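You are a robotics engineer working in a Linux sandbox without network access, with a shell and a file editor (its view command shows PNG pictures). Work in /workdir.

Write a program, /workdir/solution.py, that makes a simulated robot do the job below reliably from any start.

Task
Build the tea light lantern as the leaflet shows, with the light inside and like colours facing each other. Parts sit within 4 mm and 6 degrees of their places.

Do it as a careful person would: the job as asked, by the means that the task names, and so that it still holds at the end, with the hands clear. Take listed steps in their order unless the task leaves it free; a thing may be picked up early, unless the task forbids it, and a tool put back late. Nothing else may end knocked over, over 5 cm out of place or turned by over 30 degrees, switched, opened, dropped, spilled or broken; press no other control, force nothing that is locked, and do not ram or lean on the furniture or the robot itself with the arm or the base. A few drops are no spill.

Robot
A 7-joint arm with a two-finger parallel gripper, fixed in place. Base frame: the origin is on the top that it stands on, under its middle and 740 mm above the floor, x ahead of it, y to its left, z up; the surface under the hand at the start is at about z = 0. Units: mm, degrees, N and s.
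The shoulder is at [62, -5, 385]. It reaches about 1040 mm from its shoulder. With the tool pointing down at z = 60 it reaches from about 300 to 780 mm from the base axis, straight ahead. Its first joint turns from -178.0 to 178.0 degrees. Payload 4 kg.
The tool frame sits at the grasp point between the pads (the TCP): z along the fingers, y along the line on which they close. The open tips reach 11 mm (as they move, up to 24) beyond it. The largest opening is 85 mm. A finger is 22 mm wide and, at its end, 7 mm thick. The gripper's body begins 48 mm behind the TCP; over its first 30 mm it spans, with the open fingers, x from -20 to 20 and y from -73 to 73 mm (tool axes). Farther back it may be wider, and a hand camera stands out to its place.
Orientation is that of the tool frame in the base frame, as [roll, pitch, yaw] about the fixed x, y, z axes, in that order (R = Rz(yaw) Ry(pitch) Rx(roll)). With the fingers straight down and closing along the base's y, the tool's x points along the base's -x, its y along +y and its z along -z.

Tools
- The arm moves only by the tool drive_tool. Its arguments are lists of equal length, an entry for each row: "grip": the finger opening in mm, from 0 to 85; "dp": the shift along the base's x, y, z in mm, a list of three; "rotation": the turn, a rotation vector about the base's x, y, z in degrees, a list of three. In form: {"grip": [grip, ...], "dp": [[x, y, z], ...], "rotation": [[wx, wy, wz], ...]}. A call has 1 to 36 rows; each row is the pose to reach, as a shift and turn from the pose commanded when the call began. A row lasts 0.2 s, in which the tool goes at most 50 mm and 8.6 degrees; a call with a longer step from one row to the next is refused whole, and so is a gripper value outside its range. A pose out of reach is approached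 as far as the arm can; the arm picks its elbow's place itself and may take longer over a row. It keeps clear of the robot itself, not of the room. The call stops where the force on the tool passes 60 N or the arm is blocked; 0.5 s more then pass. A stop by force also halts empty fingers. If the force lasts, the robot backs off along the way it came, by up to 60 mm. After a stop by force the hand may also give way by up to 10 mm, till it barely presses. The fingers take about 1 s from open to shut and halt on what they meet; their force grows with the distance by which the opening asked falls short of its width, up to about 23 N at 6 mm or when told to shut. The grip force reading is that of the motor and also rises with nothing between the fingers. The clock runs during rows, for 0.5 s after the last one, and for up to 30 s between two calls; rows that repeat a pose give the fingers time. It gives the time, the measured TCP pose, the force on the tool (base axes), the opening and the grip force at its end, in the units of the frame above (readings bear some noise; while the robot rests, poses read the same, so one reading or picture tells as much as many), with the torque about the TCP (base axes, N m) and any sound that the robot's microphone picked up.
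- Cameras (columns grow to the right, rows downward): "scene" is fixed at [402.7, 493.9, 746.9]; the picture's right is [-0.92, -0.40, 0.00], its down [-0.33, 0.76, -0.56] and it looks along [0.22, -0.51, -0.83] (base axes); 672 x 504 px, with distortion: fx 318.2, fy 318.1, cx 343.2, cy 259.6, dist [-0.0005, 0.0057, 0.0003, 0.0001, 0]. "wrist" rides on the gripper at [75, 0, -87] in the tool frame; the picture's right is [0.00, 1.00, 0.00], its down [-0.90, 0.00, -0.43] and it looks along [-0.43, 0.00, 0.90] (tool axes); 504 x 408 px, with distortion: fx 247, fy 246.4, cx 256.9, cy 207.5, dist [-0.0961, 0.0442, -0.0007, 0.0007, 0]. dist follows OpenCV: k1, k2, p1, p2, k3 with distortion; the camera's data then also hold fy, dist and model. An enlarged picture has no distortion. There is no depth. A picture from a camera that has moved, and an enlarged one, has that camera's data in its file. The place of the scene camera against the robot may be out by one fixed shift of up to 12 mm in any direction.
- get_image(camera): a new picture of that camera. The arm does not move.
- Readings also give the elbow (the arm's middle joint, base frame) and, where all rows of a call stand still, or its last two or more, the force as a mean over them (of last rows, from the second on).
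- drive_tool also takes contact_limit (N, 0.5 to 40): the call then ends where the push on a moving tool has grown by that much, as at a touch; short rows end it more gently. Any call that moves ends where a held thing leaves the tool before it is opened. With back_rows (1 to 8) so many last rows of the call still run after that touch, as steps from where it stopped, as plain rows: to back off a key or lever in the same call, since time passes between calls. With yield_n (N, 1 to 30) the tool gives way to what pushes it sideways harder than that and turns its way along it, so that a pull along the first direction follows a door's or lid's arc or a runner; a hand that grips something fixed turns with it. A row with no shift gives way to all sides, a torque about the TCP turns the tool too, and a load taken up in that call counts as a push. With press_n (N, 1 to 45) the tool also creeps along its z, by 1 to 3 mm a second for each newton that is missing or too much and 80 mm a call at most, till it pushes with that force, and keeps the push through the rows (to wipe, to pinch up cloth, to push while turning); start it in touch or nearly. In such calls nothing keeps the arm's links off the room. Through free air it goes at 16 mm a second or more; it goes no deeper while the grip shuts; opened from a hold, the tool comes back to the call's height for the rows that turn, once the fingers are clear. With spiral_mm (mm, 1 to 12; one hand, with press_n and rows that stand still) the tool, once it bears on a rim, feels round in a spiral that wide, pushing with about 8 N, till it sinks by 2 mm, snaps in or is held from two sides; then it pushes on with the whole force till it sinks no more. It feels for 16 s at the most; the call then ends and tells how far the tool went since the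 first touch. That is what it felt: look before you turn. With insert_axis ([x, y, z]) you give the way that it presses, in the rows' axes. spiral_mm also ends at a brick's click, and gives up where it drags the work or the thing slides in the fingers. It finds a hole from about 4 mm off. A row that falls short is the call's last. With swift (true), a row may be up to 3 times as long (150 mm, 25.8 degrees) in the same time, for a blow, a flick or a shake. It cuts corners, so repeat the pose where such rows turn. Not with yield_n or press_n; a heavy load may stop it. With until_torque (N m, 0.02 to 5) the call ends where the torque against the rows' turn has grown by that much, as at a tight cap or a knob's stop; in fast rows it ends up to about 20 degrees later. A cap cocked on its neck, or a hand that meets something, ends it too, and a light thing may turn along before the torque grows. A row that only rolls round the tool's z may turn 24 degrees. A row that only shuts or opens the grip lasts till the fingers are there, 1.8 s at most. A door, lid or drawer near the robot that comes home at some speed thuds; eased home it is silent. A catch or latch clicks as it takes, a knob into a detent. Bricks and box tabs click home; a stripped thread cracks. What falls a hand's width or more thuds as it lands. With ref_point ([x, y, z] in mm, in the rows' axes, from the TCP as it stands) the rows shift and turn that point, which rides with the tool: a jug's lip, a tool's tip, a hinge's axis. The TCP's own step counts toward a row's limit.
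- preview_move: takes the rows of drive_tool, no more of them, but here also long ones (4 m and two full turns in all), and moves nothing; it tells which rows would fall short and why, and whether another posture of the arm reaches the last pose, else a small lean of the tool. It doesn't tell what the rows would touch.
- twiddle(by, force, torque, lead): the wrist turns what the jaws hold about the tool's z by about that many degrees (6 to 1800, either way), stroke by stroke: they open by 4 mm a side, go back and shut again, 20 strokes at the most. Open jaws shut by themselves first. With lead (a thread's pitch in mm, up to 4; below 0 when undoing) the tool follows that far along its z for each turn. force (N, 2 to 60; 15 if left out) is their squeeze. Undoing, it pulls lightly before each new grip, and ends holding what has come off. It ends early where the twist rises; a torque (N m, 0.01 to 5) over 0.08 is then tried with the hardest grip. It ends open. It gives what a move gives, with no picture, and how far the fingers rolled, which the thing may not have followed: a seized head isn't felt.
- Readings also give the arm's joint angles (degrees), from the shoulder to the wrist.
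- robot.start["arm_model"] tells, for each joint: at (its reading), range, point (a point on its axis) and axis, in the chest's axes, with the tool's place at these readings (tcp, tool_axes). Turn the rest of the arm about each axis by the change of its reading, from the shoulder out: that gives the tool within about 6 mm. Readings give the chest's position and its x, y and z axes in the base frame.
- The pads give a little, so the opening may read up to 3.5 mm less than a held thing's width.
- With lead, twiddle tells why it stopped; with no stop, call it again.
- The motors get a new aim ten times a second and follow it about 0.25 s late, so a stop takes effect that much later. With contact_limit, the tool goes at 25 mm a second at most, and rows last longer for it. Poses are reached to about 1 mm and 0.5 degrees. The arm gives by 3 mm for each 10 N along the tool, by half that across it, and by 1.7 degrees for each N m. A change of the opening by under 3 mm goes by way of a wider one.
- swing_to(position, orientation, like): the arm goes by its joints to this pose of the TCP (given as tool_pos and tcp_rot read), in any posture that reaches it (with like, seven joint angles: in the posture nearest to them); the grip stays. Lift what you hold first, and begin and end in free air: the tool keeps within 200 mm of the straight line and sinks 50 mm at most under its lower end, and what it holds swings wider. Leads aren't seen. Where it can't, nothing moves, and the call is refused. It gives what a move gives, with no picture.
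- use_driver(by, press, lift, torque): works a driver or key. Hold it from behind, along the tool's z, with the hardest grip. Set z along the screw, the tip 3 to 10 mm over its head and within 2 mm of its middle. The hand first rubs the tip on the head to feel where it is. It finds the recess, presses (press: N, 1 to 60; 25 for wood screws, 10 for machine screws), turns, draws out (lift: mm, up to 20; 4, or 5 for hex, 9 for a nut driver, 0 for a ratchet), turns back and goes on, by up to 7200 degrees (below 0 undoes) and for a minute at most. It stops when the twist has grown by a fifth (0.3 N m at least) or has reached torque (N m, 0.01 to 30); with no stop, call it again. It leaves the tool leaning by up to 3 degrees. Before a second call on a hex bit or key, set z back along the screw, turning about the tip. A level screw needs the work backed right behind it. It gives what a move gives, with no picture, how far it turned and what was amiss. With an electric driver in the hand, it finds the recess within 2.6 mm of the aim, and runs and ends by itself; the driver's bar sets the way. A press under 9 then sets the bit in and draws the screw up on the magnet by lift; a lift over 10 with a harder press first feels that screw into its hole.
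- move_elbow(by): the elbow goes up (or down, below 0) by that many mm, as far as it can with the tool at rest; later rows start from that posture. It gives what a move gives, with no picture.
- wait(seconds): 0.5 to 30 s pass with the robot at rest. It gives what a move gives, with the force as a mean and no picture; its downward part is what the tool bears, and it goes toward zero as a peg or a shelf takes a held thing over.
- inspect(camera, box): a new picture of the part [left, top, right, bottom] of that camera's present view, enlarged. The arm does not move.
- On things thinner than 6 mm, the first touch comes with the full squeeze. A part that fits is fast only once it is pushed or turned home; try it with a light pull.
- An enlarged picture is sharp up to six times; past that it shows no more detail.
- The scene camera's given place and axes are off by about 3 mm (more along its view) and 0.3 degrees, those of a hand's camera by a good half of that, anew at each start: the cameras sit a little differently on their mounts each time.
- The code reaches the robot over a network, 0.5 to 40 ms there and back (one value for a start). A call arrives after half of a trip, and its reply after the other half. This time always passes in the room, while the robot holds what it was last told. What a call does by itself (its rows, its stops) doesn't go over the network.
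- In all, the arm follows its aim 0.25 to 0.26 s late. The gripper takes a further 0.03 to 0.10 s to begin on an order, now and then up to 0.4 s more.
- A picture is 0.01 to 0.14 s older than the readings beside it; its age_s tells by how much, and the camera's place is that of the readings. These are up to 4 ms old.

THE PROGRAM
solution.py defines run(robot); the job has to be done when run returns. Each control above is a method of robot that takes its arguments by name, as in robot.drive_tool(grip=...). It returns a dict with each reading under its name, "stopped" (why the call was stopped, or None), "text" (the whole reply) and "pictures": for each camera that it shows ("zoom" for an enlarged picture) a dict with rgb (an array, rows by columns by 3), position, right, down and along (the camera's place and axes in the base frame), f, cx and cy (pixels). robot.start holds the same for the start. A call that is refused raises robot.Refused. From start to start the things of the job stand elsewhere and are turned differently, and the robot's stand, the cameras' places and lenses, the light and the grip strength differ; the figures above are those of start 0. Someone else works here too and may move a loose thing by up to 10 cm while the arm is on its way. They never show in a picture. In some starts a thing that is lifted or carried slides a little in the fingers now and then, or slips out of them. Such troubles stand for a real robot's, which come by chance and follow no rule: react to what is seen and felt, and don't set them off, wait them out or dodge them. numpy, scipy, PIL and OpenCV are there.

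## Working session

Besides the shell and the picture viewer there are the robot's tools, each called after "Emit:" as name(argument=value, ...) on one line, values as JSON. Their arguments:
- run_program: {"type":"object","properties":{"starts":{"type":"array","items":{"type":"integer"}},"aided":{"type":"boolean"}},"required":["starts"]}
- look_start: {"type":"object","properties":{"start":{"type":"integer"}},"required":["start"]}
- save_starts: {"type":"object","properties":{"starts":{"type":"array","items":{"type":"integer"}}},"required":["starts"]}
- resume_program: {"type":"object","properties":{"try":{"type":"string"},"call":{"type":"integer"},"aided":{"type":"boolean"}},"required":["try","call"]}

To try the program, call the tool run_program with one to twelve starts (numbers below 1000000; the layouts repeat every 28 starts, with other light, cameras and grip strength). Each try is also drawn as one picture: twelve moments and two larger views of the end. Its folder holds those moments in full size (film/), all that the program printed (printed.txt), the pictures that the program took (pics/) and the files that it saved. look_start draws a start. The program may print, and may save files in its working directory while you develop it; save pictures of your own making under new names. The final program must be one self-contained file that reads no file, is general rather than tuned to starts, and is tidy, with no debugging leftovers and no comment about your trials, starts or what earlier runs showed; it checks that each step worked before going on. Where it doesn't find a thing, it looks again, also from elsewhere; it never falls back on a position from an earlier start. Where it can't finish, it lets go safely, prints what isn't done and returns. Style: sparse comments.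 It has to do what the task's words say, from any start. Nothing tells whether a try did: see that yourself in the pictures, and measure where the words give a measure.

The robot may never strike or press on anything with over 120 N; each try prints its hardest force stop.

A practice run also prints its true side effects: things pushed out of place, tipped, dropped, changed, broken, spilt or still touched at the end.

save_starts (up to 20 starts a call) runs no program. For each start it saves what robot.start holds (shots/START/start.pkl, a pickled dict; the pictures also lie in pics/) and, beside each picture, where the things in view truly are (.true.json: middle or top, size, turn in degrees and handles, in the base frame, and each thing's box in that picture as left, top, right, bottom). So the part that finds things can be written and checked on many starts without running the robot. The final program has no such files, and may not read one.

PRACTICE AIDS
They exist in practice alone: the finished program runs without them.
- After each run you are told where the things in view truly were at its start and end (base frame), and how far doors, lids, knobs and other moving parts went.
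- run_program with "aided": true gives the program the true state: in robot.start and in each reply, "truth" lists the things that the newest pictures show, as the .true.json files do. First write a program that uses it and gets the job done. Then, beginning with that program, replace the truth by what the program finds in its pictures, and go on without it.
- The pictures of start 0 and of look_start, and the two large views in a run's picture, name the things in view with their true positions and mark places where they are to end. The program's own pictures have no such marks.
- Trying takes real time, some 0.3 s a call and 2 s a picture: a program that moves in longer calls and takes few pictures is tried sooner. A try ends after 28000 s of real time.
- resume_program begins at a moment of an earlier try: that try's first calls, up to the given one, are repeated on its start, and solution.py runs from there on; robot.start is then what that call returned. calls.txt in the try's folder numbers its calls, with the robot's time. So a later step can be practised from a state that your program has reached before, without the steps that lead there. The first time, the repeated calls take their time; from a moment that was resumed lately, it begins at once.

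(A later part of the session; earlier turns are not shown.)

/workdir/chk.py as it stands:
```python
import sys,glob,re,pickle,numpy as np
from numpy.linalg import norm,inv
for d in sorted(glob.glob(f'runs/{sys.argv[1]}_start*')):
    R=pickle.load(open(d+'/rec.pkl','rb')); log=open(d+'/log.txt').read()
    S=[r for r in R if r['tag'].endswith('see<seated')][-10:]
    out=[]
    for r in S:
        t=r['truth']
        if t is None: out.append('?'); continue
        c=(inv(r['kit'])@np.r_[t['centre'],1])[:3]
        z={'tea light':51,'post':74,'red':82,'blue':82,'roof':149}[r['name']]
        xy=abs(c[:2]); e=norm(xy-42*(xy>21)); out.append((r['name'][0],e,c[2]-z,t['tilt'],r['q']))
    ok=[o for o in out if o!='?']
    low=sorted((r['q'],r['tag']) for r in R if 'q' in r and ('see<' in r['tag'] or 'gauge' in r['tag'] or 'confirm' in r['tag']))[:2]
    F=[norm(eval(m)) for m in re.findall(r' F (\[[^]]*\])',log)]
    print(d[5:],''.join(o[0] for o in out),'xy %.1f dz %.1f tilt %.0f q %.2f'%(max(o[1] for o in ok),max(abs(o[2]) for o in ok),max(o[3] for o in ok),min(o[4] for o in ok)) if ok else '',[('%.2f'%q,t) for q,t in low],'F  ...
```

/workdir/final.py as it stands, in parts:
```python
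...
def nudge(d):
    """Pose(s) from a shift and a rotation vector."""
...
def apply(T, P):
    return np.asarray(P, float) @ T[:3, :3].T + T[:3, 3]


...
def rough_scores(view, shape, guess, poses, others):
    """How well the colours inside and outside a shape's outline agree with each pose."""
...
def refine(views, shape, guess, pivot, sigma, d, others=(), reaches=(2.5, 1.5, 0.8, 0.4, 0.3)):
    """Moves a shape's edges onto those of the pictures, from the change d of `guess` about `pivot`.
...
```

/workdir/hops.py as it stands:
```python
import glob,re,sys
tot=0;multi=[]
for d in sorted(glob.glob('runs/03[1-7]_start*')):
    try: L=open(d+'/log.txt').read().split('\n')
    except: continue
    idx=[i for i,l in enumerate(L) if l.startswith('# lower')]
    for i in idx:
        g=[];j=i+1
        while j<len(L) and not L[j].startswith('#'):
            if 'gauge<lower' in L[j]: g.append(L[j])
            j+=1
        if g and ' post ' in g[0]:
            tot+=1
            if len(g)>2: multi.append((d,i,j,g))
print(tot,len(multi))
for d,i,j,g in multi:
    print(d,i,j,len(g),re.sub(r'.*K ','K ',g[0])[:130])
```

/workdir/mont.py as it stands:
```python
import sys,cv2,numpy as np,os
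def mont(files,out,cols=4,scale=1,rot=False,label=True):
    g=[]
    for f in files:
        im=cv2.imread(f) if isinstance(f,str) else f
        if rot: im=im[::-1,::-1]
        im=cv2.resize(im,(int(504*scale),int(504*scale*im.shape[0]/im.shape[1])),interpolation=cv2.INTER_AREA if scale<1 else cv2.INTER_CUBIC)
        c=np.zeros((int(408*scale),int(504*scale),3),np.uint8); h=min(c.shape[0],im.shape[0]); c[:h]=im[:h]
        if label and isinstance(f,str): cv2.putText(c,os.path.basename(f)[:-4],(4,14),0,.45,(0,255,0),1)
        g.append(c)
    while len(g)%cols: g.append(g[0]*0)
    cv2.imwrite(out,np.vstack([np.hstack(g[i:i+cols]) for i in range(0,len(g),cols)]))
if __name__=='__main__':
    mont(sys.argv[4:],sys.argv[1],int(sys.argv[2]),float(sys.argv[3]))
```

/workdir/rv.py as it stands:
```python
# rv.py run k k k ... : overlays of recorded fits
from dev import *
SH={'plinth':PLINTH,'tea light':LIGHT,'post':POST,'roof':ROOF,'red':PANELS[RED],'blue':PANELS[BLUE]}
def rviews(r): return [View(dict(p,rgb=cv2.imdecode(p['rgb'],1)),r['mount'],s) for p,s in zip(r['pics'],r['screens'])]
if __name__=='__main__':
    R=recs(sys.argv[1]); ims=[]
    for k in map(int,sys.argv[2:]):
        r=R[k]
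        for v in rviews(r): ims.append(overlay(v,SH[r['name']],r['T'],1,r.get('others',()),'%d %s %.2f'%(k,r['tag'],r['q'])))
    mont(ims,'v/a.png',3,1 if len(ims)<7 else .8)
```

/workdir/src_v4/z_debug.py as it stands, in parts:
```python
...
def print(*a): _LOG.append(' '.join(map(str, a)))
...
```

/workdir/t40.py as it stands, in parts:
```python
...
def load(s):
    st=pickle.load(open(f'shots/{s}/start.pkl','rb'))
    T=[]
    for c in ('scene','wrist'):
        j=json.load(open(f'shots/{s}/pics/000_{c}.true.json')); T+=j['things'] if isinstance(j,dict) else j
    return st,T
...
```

Emit:
run_program(starts=[303,306,308,310,113,116,503,508,400,1000,1004,1015], aided=true)

```text
start 303: the program ran to its end; ended at 430 s after 299 calls; force stops 0; side effects: none; picture: runs/039_start303/film.png
truly, at the start (base frame, mm): battery tea light middle [345.0, 339.0, 27.0], turned 90.0 degrees; grooved lantern post middle [375.0, 235.0, 70.0], turned 180.0 degrees; grooved lantern post middle [322.0, 235.0, 70.0], turned 180.0 degrees; grooved lantern post middle [269.0, 235.0, 70.0], turned 180.0 degrees; grooved lantern post middle [216.0, 235.0, 70.0], turned 180.0 degrees; red window panel middle [625.0, 230.0, 58.0], turned 90.0 degrees; blue window panel middle [675.0, 230.0, 58.0], turned 90.0 degrees; red window panel middle [725.0, 230.0, 58.0], turned 90.0 degrees; blue window panel middle [775.0, 230.0, 58.0], turned 90.0 degrees; stepped lantern roof middle [736.0, 344.0, 33.0], turned -180.0 degrees; lantern leaflet middle [505.0, 555.0, 133.0], turned 1.0 degrees
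truly, at the end (base frame, mm): grooved lantern post middle [542.0, 307.0, 74.0], turned 180.0 degrees; grooved lantern post middle [458.0, 307.0, 74.0], turned -90.0 degrees; red window panel middle [500.0, 307.0, 82.0], turned 0.0 degrees; stepped lantern roof middle [501.0, 266.0, 149.0], turned -180.0 degrees; marble lantern plinth middle [500.0, 265.0, 23.0], turned 0.0 degrees; black project board middle [500.0, 290.0, 15.0], turned 0.0 degrees; lantern leaflet middle [505.0, 555.0, 133.0], turned 1.0 degrees
The lantern is built. FALSE:

start 306: the program ran to its end; ended at 469 s after 325 calls; force stops 0; side effects: none; picture: runs/039_start306/film.png
truly, at the start (base frame, mm): battery tea light middle [394.0, 166.0, 27.0], turned 73.0 degrees; grooved lantern post middle [375.0, 235.0, 70.0], turned 180.0 degrees; grooved lantern post middle [322.0, 235.0, 70.0], turned 180.0 degrees; grooved lantern post middle [269.0, 235.0, 70.0], turned 180.0 degrees; grooved lantern post middle [216.0, 235.0, 70.0], turned 180.0 degrees; red window panel middle [625.0, 230.0, 58.0], turned 90.0 degrees; blue window panel middle [675.0, 230.0, 58.0], turned 90.0 degrees; red window panel middle [725.0, 230.0, 58.0], turned 90.0 degrees; blue window panel middle [775.0, 230.0, 58.0], turned 90.0 degrees; stepped lantern roof middle [699.0, 340.0, 33.0], turned -90.0 degrees; lantern leaflet middle [504.0, 556.0, 133.0], turned 0.0 degrees; marble lantern plinth middle [500.0, 265.0, 23.0], turned 0.0 degrees; black project board middle [500.0, 290.0, 15.0], turned 0.0 degrees
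truly, at the end (base frame, mm): grooved lantern post middle [543.0, 223.0, 74.0], turned 90.0 degrees; grooved lantern post middle [458.0, 223.0, 74.0], turned 0.0 degrees; red window panel middle [500.0, 223.0, 82.0], turned -1.0 degrees; stepped lantern roof middle [502.0, 264.0, 149.0], turned -90.0 degrees; marble lantern plinth middle [501.0, 265.0, 23.0], turned 0.0 degrees; black project board middle [500.0, 290.0, 15.0], turned 0.0 degrees; lantern leaflet middle [504.0, 556.0, 133.0], turned 0.0 degrees
The lantern is built. FALSE:

start 308: the program ran to its end; ended at 449 s after 306 calls; force stops 0; side effects: none; picture: runs/039_start308/film.png
truly, at the start (base frame, mm): battery tea light middle [124.0, 325.0, 19.0], turned -51.0 degrees; grooved lantern post middle [375.0, 235.0, 70.0], turned 180.0 degrees; grooved lantern post middle [322.0, 235.0, 70.0], turned 180.0 degrees; grooved lantern post middle [269.0, 235.0, 70.0], turned 180.0 degrees; grooved lantern post middle [216.0, 235.0, 70.0], turned 180.0 degrees; red window panel middle [625.0, 230.0, 58.0], turned 90.0 degrees; blue window panel middle [675.0, 230.0, 58.0], turned 90.0 degrees; red window panel middle [725.0, 230.0, 58.0], turned 90.0 degrees; blue window panel middle [775.0, 230.0, 58.0], turned 90.0 degrees; stepped lantern roof middle [755.0, 369.0, 33.0], turned -56.0 degrees; marble lantern plinth middle [500.0, 265.0, 23.0], turned 0.0 degrees; lantern leaflet middle [504.0, 565.0, 133.0], turned 1.0 degrees; black project board middle [500.0, 290.0, 15.0], turned 0.0 degrees
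truly, at the end (base frame, mm): grooved lantern post middle [543.0, 223.0, 74.0], turned 90.0 degrees; grooved lantern post middle [459.0, 223.0, 74.0], turned 0.0 degrees; red window panel middle [500.0, 222.0, 82.0], turned 0.0 degrees; stepped lantern roof middle [501.0, 265.0, 149.0], turned -90.0 degrees; marble lantern plinth middle [501.0, 265.0, 23.0], turned 0.0 degrees; black project board middle [500.0, 290.0, 15.0], turned 0.0 degrees; lantern leaflet middle [504.0, 565.0, 133.0], turned 1.0 degrees
The lantern is built. FALSE:

start 310: the program ran to its end; ended at 441 s after 336 calls; force stops 0; side effects: none; picture: runs/039_start310/film.png
truly, at the start (base frame, mm): battery tea light middle [551.0, 286.0, 27.0], turned 102.0 degrees; grooved lantern post middle [625.0, 215.0, 70.0], turned 0.0 degrees; grooved lantern post middle [678.0, 215.0, 70.0], turned 0.0 degrees; grooved lantern post middle [731.0, 215.0, 70.0], turned 0.0 degrees; grooved lantern post middle [784.0, 215.0, 70.0], turned 0.0 degrees; red window panel middle [375.0, 220.0, 58.0], turned -90.0 degrees; blue window panel middle [325.0, 220.0, 58.0], turned -90.0 degrees; red window panel middle [275.0, 220.0, 58.0], turned -90.0 degrees; blue window panel middle [225.0, 220.0, 58.0], turned -90.0 degrees; stepped lantern roof middle [252.0, 68.0, 33.0], turned -168.0 degrees
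truly, at the end (base frame, mm): grooved lantern post middle [459.0, 228.0, 74.0], turned -90.0 degrees; grooved lantern post middle [542.0, 227.0, 74.0], turned 180.0 degrees; grooved lantern post middle [458.0, 143.0, 74.0], turned -1.0 degrees; red window panel middle [501.0, 228.0, 82.0], turned 180.0 degrees; stepped lantern roof middle [501.0, 185.0, 149.0], turned 180.0 degrees; marble lantern plinth middle [500.0, 185.0, 23.0], turned 180.0 degrees; black project board middle [500.0, 160.0, 15.0], turned -180.0 degrees; lantern leaflet middle [500.0, -110.0, 133.0], turned 180.0 degrees
The lantern is built. FALSE: descend/

start 113: the program ran to its end; ended at 489 s after 348 calls; force stops 0; side effects: none; picture: runs/039_start113/film.png
truly, at the start (base frame, mm): battery tea light middle [764.0, 170.0, 27.0], turned -100.0 degrees; grooved lantern post middle [675.0, 215.0, 70.0], turned 0.0 degrees; grooved lantern post middle [728.0, 215.0, 70.0], turned 0.0 degrees; grooved lantern post middle [781.0, 215.0, 70.0], turned 0.0 degrees; grooved lantern post middle [834.0, 215.0, 70.0], turned 0.0 degrees; red window panel middle [425.0, 220.0, 58.0], turned -90.0 degrees; blue window panel middle [375.0, 220.0, 58.0], turned -90.0 degrees; red window panel middle [325.0, 220.0, 58.0], turned -90.0 degrees; blue window panel middle [275.0, 220.0, 58.0], turned -90.0 degrees; stepped lantern roof middle [365.0, 85.0, 33.0], turned -180.0 degrees; marble lantern plinth middle [550.0, 185.0, 23.0], turned -180.0 degrees; black project board middle [550.0, 160.0, 15.0], turned -180.0 degrees
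truly, at the end (base frame, mm): grooved lantern post middle [509.0, 227.0, 74.0], turned -90.0 degrees; grooved lantern post middle [593.0, 227.0, 74.0], turned -180.0 degrees; grooved lantern post middle [508.0, 144.0, 74.0], turned 0.0 degrees; grooved lantern post middle [593.0, 143.0, 74.0], turned 90.0 degrees; red window panel middle [550.0, 227.0, 82.0], turned 179.0 degrees; blue window panel middle [508.0, 186.0, 82.0], turned -90.0 degrees; stepped lantern roof middle [552.0, 185.0, 149.0], turned -180.0 degrees; marble lantern plinth middle [551.0, 185.0, 23.0], turned -180.0 degrees; black project board middle [550.0, 160.0, 15.0], turned -180.0 degrees; lantern leaflet middle [625.0, -112.0, 133.0], turned 178.0 degrees
The lantern is built. FALSE: descend/

start 116: the program ran to its end; ended at 416 s after 313 calls; force stops 0; side effects: none; picture: runs/039_start116/film.png
truly, at the start (base frame, mm): battery tea light middle [767.0, 83.0, 27.0], turned 171.0 degrees; grooved lantern post middle [675.0, 215.0, 70.0], turned 0.0 degrees; grooved lantern post middle [728.0, 215.0, 70.0], turned 0.0 degrees; grooved lantern post middle [781.0, 215.0, 70.0], turned 0.0 degrees; grooved lantern post middle [834.0, 215.0, 70.0], turned 0.0 degrees; red window panel middle [425.0, 220.0, 58.0], turned -90.0 degrees; blue window panel middle [375.0, 220.0, 58.0], turned -90.0 degrees; red window panel middle [325.0, 220.0, 58.0], turned -90.0 degrees; blue window panel middle [275.0, 220.0, 58.0], turned -90.0 degrees; stepped lantern roof middle [365.0, 85.0, 33.0], turned -180.0 degrees; lantern leaflet middle [535.0, -108.0, 133.0], turned -180.0 degrees; marble lantern plinth middle [550.0, 185.0, 23.0], turned -180.0 degrees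; black project board middle [550.0, 160.0, 15.0], turned -180.0 degrees
truly, at the end (base frame, mm): grooved lantern post middle [509.0, 227.0, 74.0], turned -90.0 degrees; grooved lantern post middle [592.0, 227.0, 74.0], turned -180.0 degrees; grooved lantern post middle [509.0, 143.0, 74.0], turned -1.0 degrees; grooved lantern post middle [593.0, 143.0, 74.0], turned 90.0 degrees; red window panel middle [551.0, 227.0, 82.0], turned 180.0 degrees; blue window panel middle [509.0, 185.0, 82.0], turned -90.0 degrees; stepped lantern roof middle [551.0, 185.0, 149.0], turned -180.0 degrees; marble lantern plinth middle [550.0, 185.0, 23.0], turned -180.0 degrees; black project board middle [550.0, 160.0, 15.0], turned -180.0 degrees; lantern leaflet middle [535.0, -108.0, 133.0], turned -180.0 degrees
The lantern is built. FALSE:

start 503: the program ran to its end; ended at 440 s after 318 calls; force stops 0; side effects: none; picture: runs/039_start503/film.png
truly, at the start (base frame, mm): battery tea light middle [762.0, 147.0, 27.0], turned -24.0 degrees; grooved lantern post middle [675.0, 215.0, 70.0], turned 0.0 degrees; grooved lantern post middle [728.0, 215.0, 70.0], turned 0.0 degrees; grooved lantern post middle [781.0, 215.0, 70.0], turned 0.0 degrees; grooved lantern post middle [834.0, 215.0, 70.0], turned 0.0 degrees; red window panel middle [425.0, 220.0, 58.0], turned -90.0 degrees; blue window panel middle [375.0, 220.0, 58.0], turned -90.0 degrees; red window panel middle [325.0, 220.0, 58.0], turned -90.0 degrees; blue window panel middle [275.0, 220.0, 58.0], turned -90.0 degrees; stepped lantern roof middle [365.0, 85.0, 33.0], turned -180.0 degrees; marble lantern plinth middle [550.0, 185.0, 23.0], turned -180.0 degrees;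 black project board middle [550.0, 160.0, 15.0], turned -180.0 degrees; lantern leaflet middle [565.0, -103.0, 133.0], turned -179.0 degrees
truly, at the end (base frame, mm): grooved lantern post middle [509.0, 226.0, 74.0], turned -89.0 degrees; grooved lantern post middle [593.0, 226.0, 74.0], turned -179.0 degrees; grooved lantern post middle [509.0, 142.0, 74.0], turned 0.0 degrees; grooved lantern post middle [593.0, 142.0, 74.0], turned 90.0 degrees; red window panel middle [550.0, 226.0, 82.0], turned 180.0 degrees; blue window panel middle [509.0, 184.0, 82.0], turned -90.0 degrees; stepped lantern roof middle [550.0, 184.0, 149.0], turned 180.0 degrees; marble lantern plinth middle [551.0, 184.0, 23.0], turned -180.0 degrees; black project board middle [550.0, 160.0, 15.0], turned -180.0 degrees; lantern leaflet middle [565.0, -103.0, 133.0], turned -179.0 degrees
The lantern is built. FALSE:

start 508: the program ran to its end; ended at 402 s after 293 calls; force stops 0; side effects: none; picture: runs/039_start508/film.png
truly, at the start (base frame, mm): battery tea light middle [767.0, 83.0, 27.0], turned 171.0 degrees; grooved lantern post middle [675.0, 215.0, 70.0], turned 0.0 degrees; grooved lantern post middle [728.0, 215.0, 70.0], turned 0.0 degrees; grooved lantern post middle [781.0, 215.0, 70.0], turned 0.0 degrees; grooved lantern post middle [834.0, 215.0, 70.0], turned 0.0 degrees; red window panel middle [425.0, 220.0, 58.0], turned -90.0 degrees; blue window panel middle [375.0, 220.0, 58.0], turned -90.0 degrees; red window panel middle [325.0, 220.0, 58.0], turned -90.0 degrees; blue window panel middle [275.0, 220.0, 58.0], turned -90.0 degrees; stepped lantern roof middle [365.0, 85.0, 33.0], turned -180.0 degrees; lantern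 leaflet middle [535.0, -108.0, 133.0], turned -180.0 degrees; marble lantern plinth middle [550.0, 185.0, 23.0], turned -180.0 degrees; black project board middle [550.0, 160.0, 15.0], turned -180.0 degrees
truly, at the end (base frame, mm): grooved lantern post middle [508.0, 227.0, 74.0], turned -90.0 degrees; grooved lantern post middle [593.0, 227.0, 74.0], turned -179.0 degrees; grooved lantern post middle [508.0, 143.0, 74.0], turned 0.0 degrees; grooved lantern post middle [593.0, 143.0, 74.0], turned 90.0 degrees; blue window panel middle [509.0, 185.0, 82.0], turned -90.0 degrees; red window panel middle [550.0, 227.0, 82.0], turned -180.0 degrees; stepped lantern roof middle [550.0, 184.0, 149.0], turned -180.0 degrees; marble lantern plinth middle [551.0, 185.0, 23.0], turned -180.0 degrees; black project board middle [550.0, 160.0, 15.0], turned 180.0 degrees; lantern leaflet middle [535.0, -108.0, 133.0], turned -180.0 degrees
The lantern is built. FALSE:

start 400: the program ran to its end; ended at 430 s after 323 calls; force stops 0; side effects: none; picture: runs/039_start400/film.png
truly, at the start (base frame, mm): battery tea light middle [31.0, -418.0, 27.0], turned -25.0 degrees; grooved lantern post middle [215.0, -575.0, 70.0], turned -90.0 degrees; grooved lantern post middle [215.0, -628.0, 70.0], turned -90.0 degrees; grooved lantern post middle [215.0, -681.0, 70.0], turned -90.0 degrees; grooved lantern post middle [215.0, -734.0, 70.0], turned -90.0 degrees; red window panel middle [220.0, -325.0, 58.0], turned 180.0 degrees; blue window panel middle [220.0, -275.0, 58.0], turned 180.0 degrees; red window panel middle [220.0, -225.0, 58.0], turned 180.0 degrees; blue window panel middle [220.0, -175.0, 58.0], turned 180.0 degrees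; stepped lantern roof middle [87.0, -230.0, 33.0], turned -33.0 degrees; lantern leaflet middle [-111.0, -434.0, 133.0], turned 91.0 degrees; black project board middle [160.0, -450.0, 15.0], turned 90.0 degrees; marble lantern plinth middle [185.0, -450.0, 23.0], turned 90.0 degrees
truly, at the end (base frame, mm): grooved lantern post middle [226.0, -408.0, 74.0], turned 180.0 degrees; grooved lantern post middle [227.0, -492.0, 74.0], turned 90.0 degrees; grooved lantern post middle [143.0, -492.0, 74.0], turned 0.0 degrees; red window panel middle [226.0, -450.0, 82.0], turned 90.0 degrees; stepped lantern roof middle [185.0, -451.0, 149.0], turned 1.0 degrees; marble lantern plinth middle [185.0, -450.0, 23.0], turned 90.0 degrees; black project board middle [160.0, -450.0, 15.0], turned 90.0 degrees; lantern leaflet middle [-111.0, -434.0, 133.0], turned 91.0 degrees
The lantern is built. FALSE:

start 1000: the program ran to its end; ended at 473 s after 348 calls; force stops 0; side effects: none; picture: runs/039_start1000/film.png
truly, at the start (base frame, mm): battery tea light middle [630.0, 6.0, 27.0], turned 161.0 degrees; grooved lantern post middle [625.0, 165.0, 70.0], turned 0.0 degrees; grooved lantern post middle [678.0, 165.0, 70.0], turned 0.0 degrees; grooved lantern post middle [731.0, 165.0, 70.0], turned 0.0 degrees; grooved lantern post middle [784.0, 165.0, 70.0], turned 0.0 degrees; red window panel middle [375.0, 170.0, 58.0], turned -90.0 degrees; blue window panel middle [325.0, 170.0, 58.0], turned -90.0 degrees; red window panel middle [275.0, 170.0, 58.0], turned -90.0 degrees; blue window panel middle [225.0, 170.0, 58.0], turned -90.0 degrees; stepped lantern roof middle [254.0, 45.0, 33.0], turned 173.0 degrees; lantern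 leaflet middle [497.0, -154.0, 133.0], turned -179.0 degrees; marble lantern plinth middle [500.0, 135.0, 23.0], turned -180.0 degrees; black project board middle [500.0, 110.0, 15.0], turned -180.0 degrees
truly, at the end (base frame, mm): grooved lantern post middle [459.0, 177.0, 74.0], turned -90.0 degrees; grooved lantern post middle [459.0, 92.0, 74.0], turned -1.0 degrees; grooved lantern post middle [542.0, 177.0, 74.0], turned -180.0 degrees; grooved lantern post middle [543.0, 92.0, 74.0], turned 90.0 degrees; blue window panel middle [542.0, 134.0, 82.0], turned -90.0 degrees; red window panel middle [500.0, 177.0, 82.0], turned 179.0 degrees; blue window panel middle [459.0, 135.0, 82.0], turned -90.0 degrees; stepped lantern roof middle [500.0, 134.0, 149.0], turned -180.0 degrees; marble lantern plinth middle [501.0, 134.0, 23.0], turned -180.0 degrees; black project board middle [500.0, 110.0, 15.0], turned -180.0 degrees; lantern leaflet middle [497.0, -154.0, 133.0], turned -179.0 degrees
The lantern is built. FALSE: take/red panel

start 1004: the program ran to its end; ended at 568 s after 384 calls; force stops 0; side effects: none; picture: runs/039_start1004/film.png
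truly, at the start (base frame, mm): battery tea light middle [164.0, 286.0, 23.0], turned 5.0 degrees; grooved lantern post middle [375.0, 235.0, 70.0], turned 180.0 degrees; grooved lantern post middle [322.0, 235.0, 70.0], turned 180.0 degrees; grooved lantern post middle [269.0, 235.0, 70.0], turned 180.0 degrees; grooved lantern post middle [216.0, 235.0, 70.0], turned 180.0 degrees; red window panel middle [625.0, 230.0, 58.0], turned 90.0 degrees; blue window panel middle [675.0, 230.0, 58.0], turned 90.0 degrees; red window panel middle [725.0, 230.0, 58.0], turned 90.0 degrees; blue window panel middle [775.0, 230.0, 58.0], turned 90.0 degrees; stepped lantern roof middle [693.0, 346.0, 33.0], turned -92.0 degrees
truly, at the end (base frame, mm): grooved lantern post middle [458.0, 307.0, 74.0], turned -90.0 degrees; grooved lantern post middle [542.0, 223.0, 74.0], turned 89.0 degrees; grooved lantern post middle [458.0, 223.0, 74.0], turned 0.0 degrees; red window panel middle [500.0, 223.0, 82.0], turned 0.0 degrees; blue window panel middle [458.0, 265.0, 82.0], turned -90.0 degrees; stepped lantern roof middle [499.0, 266.0, 149.0], turned -90.0 degrees; marble lantern plinth middle [500.0, 265.0, 23.0], turned 0.0 degrees; black project board middle [500.0, 290.0, 15.0], turned 0.0 degrees; lantern leaflet middle [487.0, 556.0, 133.0], turned 1.0 degrees
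The lantern is built. FALSE: take/post descend/

start 1015: the program ran to its end; ended at 418 s after 309 calls; force stops 0; side effects: none; picture: runs/039_start1015/film.png
truly, at the start (base frame, mm): battery tea light middle [792.0, 28.0, 27.0], turned -59.0 degrees; grooved lantern post middle [675.0, 165.0, 70.0], turned 0.0 degrees; grooved lantern post middle [728.0, 165.0, 70.0], turned 0.0 degrees; grooved lantern post middle [781.0, 165.0, 70.0], turned 0.0 degrees; grooved lantern post middle [834.0, 165.0, 70.0], turned 0.0 degrees; red window panel middle [425.0, 170.0, 58.0], turned -90.0 degrees; blue window panel middle [375.0, 170.0, 58.0], turned -90.0 degrees; red window panel middle [325.0, 170.0, 58.0], turned -90.0 degrees; blue window panel middle [275.0, 170.0, 58.0], turned -90.0 degrees; stepped lantern roof middle [365.0, 35.0, 33.0], turned -180.0 degrees; marble lantern plinth middle [550.0, 135.0, 23.0], turned -180.0 degrees; black project board middle [550.0, 110.0, 15.0], turned -180.0 degrees
truly, at the end (base frame, mm): grooved lantern post middle [508.0, 177.0, 74.0], turned -90.0 degrees; grooved lantern post middle [592.0, 177.0, 74.0], turned 180.0 degrees; grooved lantern post middle [508.0, 93.0, 74.0], turned -1.0 degrees; grooved lantern post middle [592.0, 93.0, 74.0], turned 90.0 degrees; red window panel middle [550.0, 178.0, 82.0], turned -180.0 degrees; stepped lantern roof middle [550.0, 135.0, 149.0], turned -180.0 degrees; marble lantern plinth middle [550.0, 135.0, 23.0], turned -180.0 degrees; black project board middle [550.0, 110.0, 15.0], turned 180.0 degrees; lantern leaflet middle [548.0, -147.0, 133.0], turned -179.0 degrees
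The lantern is built. FALSE:
```

```bash
cd /workdir && sed -i 's/03\[1-7\]_start/039_start/' hops.py && python hops.py && python chk.py 039 && for s in 310 113 1004; do grep -n -B6 -A2 "FALSE" runs/039_start$s/log.txt | grep -v "^--" | cut -c1-215 | grep -E "STOP|FALSE|@" | head -12; echo; done
```

```text
49 2
runs/039_start1004 144 199 16 K [230.  30.  88.] yaw 179.8 tilt 1.1 moved [1.24 0.44 0.56] ERR [5.08 0.64 2.24] 180.0 2
runs/039_start310 136 160 4 K [43. 44. 91.] yaw -179.8 tilt 0.2 moved [-0.34  0.73  0.37] ERR [-0.25  0.68 -0.22] -180.0 0
039_start1000 tpppprbrbr xy 1.4 dz 0.3 tilt 0 q 0.87 [('0.69', 'post see<descend'), ('0.70', 'post see<descend')] F 7 hops 11 heard 0
039_start1004 tpppprbrbr xy 1.7 dz 0.0 tilt 0 q 0.83 [('0.32', 'roof see<descend'), ('0.35', 'roof see<approach')] F 5 hops 11 heard 0
039_start1015 tpppprbrbr xy 1.7 dz 0.2 tilt 0 q 0.84 [('0.78', 'post see<descend'), ('0.83', 'tea light gauge<lower')] F 6 hops 10 heard 0
039_start113 tpppprbrbr xy 2.0 dz 0.0 tilt 0 q 0.88 [('0.21', 'tea light see<descend'), ('0.24', 'tea light see<approach')] F 5 hops 10 heard 0
039_start116 tpppprbrbr xy 1.2 dz 0.1 tilt 0 q 0.88 [('0.75', 'post see<descend'), ('0.78', 'post gauge<take')] F 5 hops 10 heard 0
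039_start303 tpppprbrbr xy 1.7 dz 0.4 tilt 0 q 0.82 [('0.80', 'post gauge<carry'), ('0.81', 'post see<approach')] F 5 hops 10 heard 0
039_start306 tpppprbrbr xy 1.8 dz 0.0 tilt 0 q 0.89 [('0.65', 'tea light gauge<lower'), ('0.78', 'post gauge<lower')] F 13 hops 10 heard 0
039_start308 tpppprbrbr xy 1.6 dz 0.1 tilt 0 q 0.62 [('0.62', 'blue see<seated'), ('0.66', 'tea light gauge<lower')] F 6 hops 10 heard 0
039_start310 tpppprbrbr xy 1.1 dz 0.2 tilt 0 q 0.87 [('0.17', 'roof see<descend'), ('0.17', 'roof see<approach')] F 6 hops 10 heard 0
039_start400 tpppprbrbr xy 1.4 dz 0.2 tilt 0 q 0.86 [('0.65', 'tea light gauge<lower'), ('0.80', 'post see<descend')] F 4 hops 10 heard 0
039_start503 tpppprbrbr xy 2.1 dz 0.2 tilt 0 q 0.88 [('0.65', 'tea light gauge<lower'), ('0.82', 'post see<descend')] F 6 hops 10 heard 0
039_start508 tpppprbrbr xy 1.5 dz 0.0 tilt 0 q 0.85 [('0.79', 'tea light gauge<lower'), ('0.82', 'post see<descend')] F 6 hops 10 heard 0
367-  @97 393.7 roof see<approach q 0.92 [252.11  68.14  33.38] K [-248. -117.   33.] yaw 12.1 tilt 0.3 moved [-0.52 -1.09 -0.68] ERR [0.11 0.14 0.38] -168.0 0
371-  @98 399.2 roof see<descend q 0.17 [253.67  67.26  32.02] K [-246. -118.   32.] yaw 12.1 tilt 0.5 moved [ 1.56 -0.87 -1.36] ERR [-48.33 -31.74  -0.98] -167.0 0
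373:# FALSE descend/

35-  @5 66.2 tea light see<descend q 0.21 [759.57 171.92  21.86] K [210. -14.  22.] yaw 0.0 tilt 16.9 moved [-4.15  1.65 -5.87] ERR [27.57 52.92 -5.14] -104.0 0
37:# FALSE descend/

134-  @31 214.9 post see<descend q 0.95 [269.1  234.7   69.44] K [231.  30.  69.] yaw 179.9 tilt 0.2 moved [-0.51 -0.14 -0.45] ERR [ 0.1  -0.3  -0.56] -180.0 0
139-  @32 220.5 post gauge<take q 0.63 [267.16 234.01  95.25] K [233.  31.  95.] yaw 179.8 tilt 1.1 moved [ -1.04  -0.49 -17.69] ERR [ 0.16  0.01 -2.75] -180.0 1
140:# FALSE take/post
421-  @118 515.0 roof see<approach q 1.00 [693.09 345.89  33.19] K [-193.  -81.   33.] yaw -2.3 tilt 0.8 moved [-0.42  0.17 -0.86] ERR [ 0.09 -0.11  0.19] -92.0 0
425-  @119 520.8 roof see<descend q 0.32 [689.52 342.96  33.34] K [-189.  -78.   33.] yaw 0.0 tilt 0.8 moved [-3.56 -2.93  0.15] ERR [61.52  1.96  0.34] -86.0 0
427:# FALSE descend/
```

```bash
cd /workdir && sed -n 134,205p runs/039_start1004/log.txt | grep -E "@|#|STOP" | cut -c1-175; python rv.py 039_start1004 32 33 34 35 37 48
```

```text
  @31 214.9 post see<descend q 0.95 [269.1  234.7   69.44] K [231.  30.  69.] yaw 179.9 tilt 0.2 moved [-0.51 -0.14 -0.45] ERR [ 0.1  -0.3  -0.56] -180.0 0
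# take post 216.4 call 124
  @32 220.5 post gauge<take q 0.63 [267.16 234.01  95.25] K [233.  31.  95.] yaw 179.8 tilt 1.1 moved [ -1.04  -0.49 -17.69] ERR [ 0.16  0.01 -2.75] -180.0 1
# FALSE take/post
# put_back 220.5 call 127
# carry 220.5 call 127
  @33 220.5 post gauge<carry q 0.60 [266.84 233.87  94.8 ] K [234.  31.  95.] yaw 179.8 tilt 1.0 moved [-0.31 -0.14 -0.44] ERR [-0.16 -0.13 -3.2 ] -180.0 1
  @34 220.5 post gauge<carry q 0.75 [271.01 234.28  99.86] K [229.  31. 100.] yaw -179.9 tilt 3.5 moved [3.85 0.27 4.62] ERR [4.01 0.28 1.86] -180.0 1
# lower 220.5 call 128
    228.9 follow [268.98 234.82 139.4 ] err [-0.18 -0.32  0.  ] F [0.1, 0.3, 0.7] g 17.6 4 [ 43  33   1 125 -13  28 -32] el [234 153 739] STOP stopped in row 4: the force on t
  @35 228.9 post gauge<lower q 0.73 [270.08 234.64  88.24] K [230.  30.  88.] yaw 179.8 tilt 1.1 moved [1.24 0.44 0.56] ERR [5.08 0.64 2.24] 180.0 2
    230.5 follow [268.98 234.82 139.4 ] err [-0.08 -0.12  0.  ] F [0.3, -0.5, 0.7] g 17.6 7 [ 43  33   1 125 -13  28 -32] el [234 153 739] STOP stopped in row 3: the force on 
  @36 230.5 post gauge<lower q 0.74 [270.32 234.79  88.32] K [230.  30.  88.] yaw 179.9 tilt 1.0 moved [ 0.14 -0.05  0.08] ERR [ 5.32 -0.21  2.32] 180.0 2
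  @37 231.8 post gauge<lower q 0.72 [271.27 234.73  92.26] K [229.  30.  92.] yaw -179.9 tilt 1.7 moved [1.36 0.14 0.34] ERR [6.27 0.73 2.26] 180.0 2
    239.1 follow [268.12 235.   139.6 ] err [-0.32 -0.3   0.  ] F [-0.4, -0.8, 1.0] g 17.6 4 [ 42  34   0 124 -13  30 -31] el [236 152 734] STOP stopped in row 3: the force on
  @38 239.1 post gauge<lower q 0.69 [270.99 234.8   89.5 ] K [229.  30.  90.] yaw -179.9 tilt 1.0 moved [1.66 0.12 0.7 ] ERR [7.99 0.8  2.5 ] 180.0 4
    240.5 follow [268.12 235.   139.5 ] err [-0.12 -0.2   0.  ] F [-0.3, -0.2, 0.6] g 17.6 7 [ 42  34   0 124 -13  30 -31] el [236 152 734] STOP stopped in row 3: the force on
  @39 240.5 post gauge<lower q 0.66 [271.52 235.03  89.85] K [229.  30.  90.] yaw -179.8 tilt 0.8 moved [0.33 0.12 0.44] ERR [8.52 1.03 2.85] 180.0 4
  @40 241.9 post gauge<lower q 0.69 [272.25 234.1   91.5 ] K [228.  31.  92.] yaw -179.6 tilt 1.0 moved [0.73 0.07 0.05] ERR [9.25 1.1  3.5 ] 180.0 4
    245.3 follow [266.06 234.   139.6 ] err [ 0.34 -0.5   0.  ] F [0.5, -1.2, 0.6] g 17.6 4 [ 42  34   0 124 -13  32 -31] el [241 153 735] STOP stopped in row 3: the force on 
  @41 245.3 post gauge<lower q 0.68 [271.71 233.87  90.71] K [229.  31.  91.] yaw -179.9 tilt 1.3 moved [1.93 0.26 0.77] ERR [11.71  0.87  3.71] 179.0 5
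    246.8 follow [266.06 234.   139.6 ] err [ 0.44 -0.5   0.  ] F [0.6, 0.1, 1.1] g 17.6 7 [ 42  34   0 124 -13  31 -31] el [241 153 735] STOP stopped in row 2: the force on t
  @42 246.8 post gauge<lower q 0.68 [272.04 233.97  90.98] K [228.  31.  91.] yaw -179.9 tilt 1.3 moved [0.24 0.1  0.28] ERR [12.04  0.97  3.98] 179.0 5
  @43 248.3 post gauge<lower q 0.65 [272.06 233.89  91.05] K [228.  31.  91.] yaw -180.0 tilt 1.2 moved [ 0.02 -0.08  0.07] ERR [12.06  0.89  4.05] 179.0 5
    250.6 follow [263.88 236.67 139.17] err [ 0.32 -0.47  0.33] F [-0.9, 0.1, 0.5] g 17.6 5 [ 42  34   0 123 -13  33 -31] el [243 154 732] STOP stopped in row 2: the force on 
  @44 250.6 post gauge<lower q 0.45 [270.94 235.5   90.66] K [229.  30.  91.] yaw 179.8 tilt 2.1 moved [ 1.86 -0.78 -0.21] ERR [13.94  0.5   3.66] 179.0 6
  @45 250.6 post gauge<lower q 0.63 [257.54 235.02  84.55] K [243.  30.  85.] yaw 179.1 tilt 7.9 moved [-11.53  -1.26  -6.33] ERR [ 0.54  0.02 -2.45] 179.0 6
    252.5 follow [263.88 236.67 139.5 ] err [ 0.42 -0.47  0.  ] F [0.2, -0.3, 1.5] g 17.6 7 [ 42  34   0 123 -13  33 -31] el [243 154 732] STOP stopped in row 3: the force on 
  @46 252.5 post gauge<lower q 0.66 [258.06 234.95  85.17] K [242.  30.  85.] yaw 179.2 tilt 8.0 moved [ 0.42 -0.07  0.62] ERR [ 1.06 -0.05 -1.83] 179.0 6
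  @47 253.9 post gauge<lower q 0.58 [258.31 236.16  89.92] K [242.  29.  90.] yaw 179.1 tilt 8.1 moved [-0.35 -0.28 -0.44] ERR [ 0.31 -0.84 -2.08] 179.0 6
  @48 253.9 post gauge<lower q 0.59 [257.67 236.24  89.09] K [243.  29.  89.] yaw 178.6 tilt 7.8 moved [-0.99 -0.21 -1.27] ERR [-0.33 -0.76 -2.91] 179.0 6
  @49 264.4 post gauge<lower q 0.67 [270.84 234.84  72.51] K [230.  30.  73.] yaw 179.7 tilt 3.9 moved [3.44 0.6  4.3 ] ERR [ 3.84 -0.16  2.51] 180.0 2
    265.9 follow [265.46 235.09 122.9 ] err [ 0.54 -0.19  0.  ] F [0.0, -0.4, 1.2] g 17.6 7 [ 48  34   2 129 -11  20 -36] el [223 171 731] STOP stopped in row 3: the force on 
  @50 265.9 post gauge<lower q 0.87 [267.64 234.62  71.51] K [233.  30.  72.] yaw 179.7 tilt 1.9 moved [-3.1  -0.32 -1.  ] ERR [ 0.64 -0.38  1.51] 180.0 3
# PLAN 6 std [ 0.  0. 79.] lean 3>5 goal [-42.  42.  73.] [0. 0. 1.] entry 17
  @52 270.3 post see<approach q 0.93 [269.29 234.39  70.47] K [231.  31.  71.] yaw 180.0 tilt 0.1 moved [ 1.65 -0.23 -1.04] ERR [ 0.29 -0.61  0.47] 180.0 0
# descend post 270.3 call 182
```

View /workdir/v/a.png

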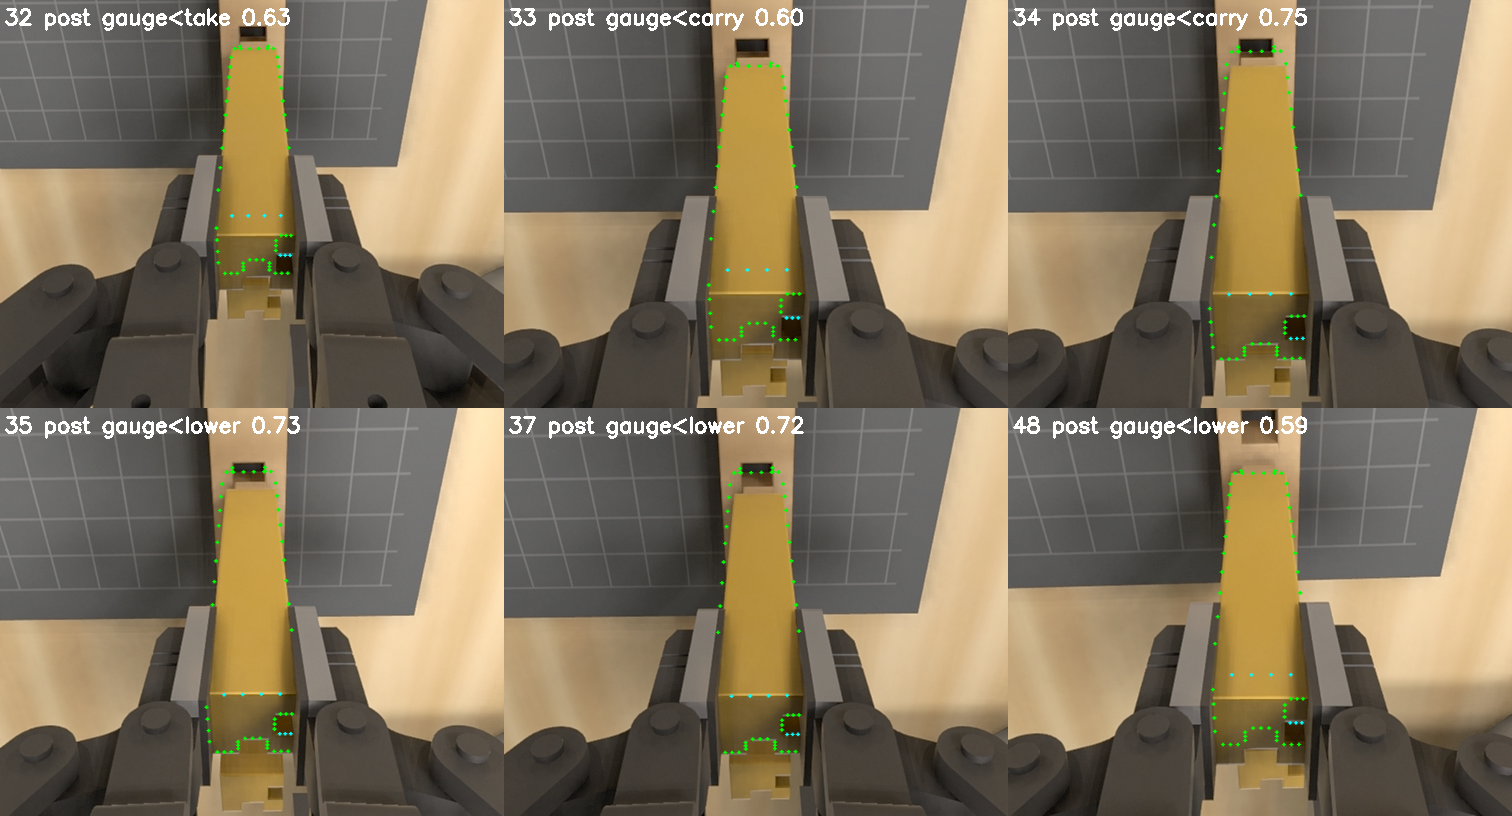

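```bash
cd /workdir && cat > t54.py <<'E'
import os
os.environ['OMP_NUM_THREADS']='1';os.environ['OPENBLAS_NUM_THREADS']='1'
from dev import *
from rv import rviews,SH
from multiprocessing import Pool
cv2.setNumThreads(1)
MID={'post':41.5,'red':50,'blue':50,'tea light':19,'roof':25}
def cands(views,shape,guess,sigma,pivot,others,tries=13):
    sigma=np.array(sigma,float)
    dice = np.random.default_rng(0)
    draws = dice.normal(size=(3000, 6)) * dice.uniform(0.1, 1.3, (3000, 1))
    poses = pivot @ nudge(draws * sigma) @ inv(pivot) @ guess
    scores = sum(rough_scores(view, shape, guess, poses, others) for view in views) / len(views)
    scores -= 0.01 * (draws ** 2).sum(1)
    corners = np.c_[shape.corners(), np.ones(8)].T
    starts = [np.zeros(6)]
    for _ in range(tries - 1):
        best = scores.argmax()
        starts.append(draws[best] * sigma)
        scores[norm((poses - poses[best]) @ corners, axis=1).max(1) < 3] = -9
    starts+=[np.r_[0,0,z*sigma[2],0,0,0] for z in (-1.75,-1.5,-1.25,-1,-.75,-.5,-.25,.25,.5)]
    out=[]
    for d in starts:
        d,e,f,w=refine(views,shape,guess,pivot,sigma,d,others)
        out.append((pivot@nudge(d)@inv(pivot)@guess,e-0.002*norm(d/sigma)**2,f))
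    return out
def work(d):
    R=pickle.load(open(d+'/rec.pkl','rb')); out=[]
    for k,r in enumerate(R):
        if r.get('truth') is None or 'gauge<' not in r['tag'] or 'sigma' not in r or r['name'] not in ('post','red','blue'): continue
        m=(0,0,MID[r['name']]); c=np.array(r['truth']['centre'])
        eg,e0=norm(apply(r['guess'],m)-c),norm(apply(r['T'],m)-c)
        if eg>30 or not (eg>3.5 or e0>2.5 or k%23==0): continue
        C=cands(rviews(r),SH[r['name']],r['guess'],r['sigma'],r['pivot'],r['others'])
        out.append((d,k,r['name'],r['tag'],eg,e0,np.array([(norm(apply(T,m)-c),e,f) for T,e,f in C])))
    return out
if __name__=='__main__':
    ds=[d for d in sorted(glob.glob('runs/03[0-9]_start*')) if os.path.exists(d+'/rec.pkl')]
    with Pool() as p: res=sum(p.map(work,ds,1),[])
    pickle.dump(res,open('v/t54.pkl','wb'))
E
cat > t55.py <<'E'
import pickle,numpy as np
res=pickle.load(open('v/t54.pkl','rb'))
S={'5':range(5),'9':range(9),'13':range(13),'5+z':[*range(5),*range(13,22)],'1+z':[0,*range(13,22)],'all':range(22)}
for nm in (('post',),('red','blue')):
  for lab,f in (('hard',lambda r:r[4]>3.5 or r[5]>2.5),('easy',lambda r:not(r[4]>3.5 or r[5]>2.5))):
    X=[r for r in res if r[2] in nm and f(r)]
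    print(nm,lab,len(X),'oracle bad',sum(r[6][:,0].min()>2.2 for r in X))
    for n,idx in S.items():
        B=np.array([r[6][list(idx)][r[6][list(idx),1].argmax()] for r in X])
        print('   ',n,'bad accepted',((B[:,0]>2.2)&(B[:,2]>.6)).sum(),'rejected',(B[:,2]<=.6).sum(),'median err %.2f'%np.median(B[:,0]))
E
time python t54.py && python t55.py
```

```text
('post',) hard 73 oracle bad 26
    5 bad accepted 42 rejected 11 median err 4.60
    9 bad accepted 35 rejected 9 median err 4.00
    13 bad accepted 32 rejected 8 median err 2.89
    5+z bad accepted 30 rejected 6 median err 1.85
    1+z bad accepted 31 rejected 7 median err 2.64
    all bad accepted 24 rejected 6 median err 1.51
('post',) easy 76 oracle bad 0
    5 bad accepted 0 rejected 0 median err 0.70
    9 bad accepted 0 rejected 0 median err 0.73
    13 bad accepted 0 rejected 0 median err 0.73
    5+z bad accepted 0 rejected 0 median err 0.70
    1+z bad accepted 0 rejected 0 median err 0.70
    all bad accepted 0 rejected 0 median err 0.73
('red', 'blue') hard 78 oracle bad 32
    5 bad accepted 45 rejected 0 median err 2.59
    9 bad accepted 44 rejected 0 median err 2.56
    13 bad accepted 41 rejected 0 median err 2.48
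    5+z bad accepted 43 rejected 0 median err 2.54
    1+z bad accepted 42 rejected 0 median err 2.52
    all bad accepted 41 rejected 0 median err 2.48
('red', 'blue') easy 37 oracle bad 0
    5 bad accepted 0 rejected 0 median err 1.34
    9 bad accepted 0 rejected 0 median err 1.34
    13 bad accepted 0 rejected 0 median err 1.34
    5+z bad accepted 0 rejected 0 median err 1.34
    1+z bad accepted 0 rejected 0 median err 1.34
    all bad accepted 0 rejected 0 median err 1.34
real	2m12.969s
user	4m5.853s
sys	0m12.339s
```

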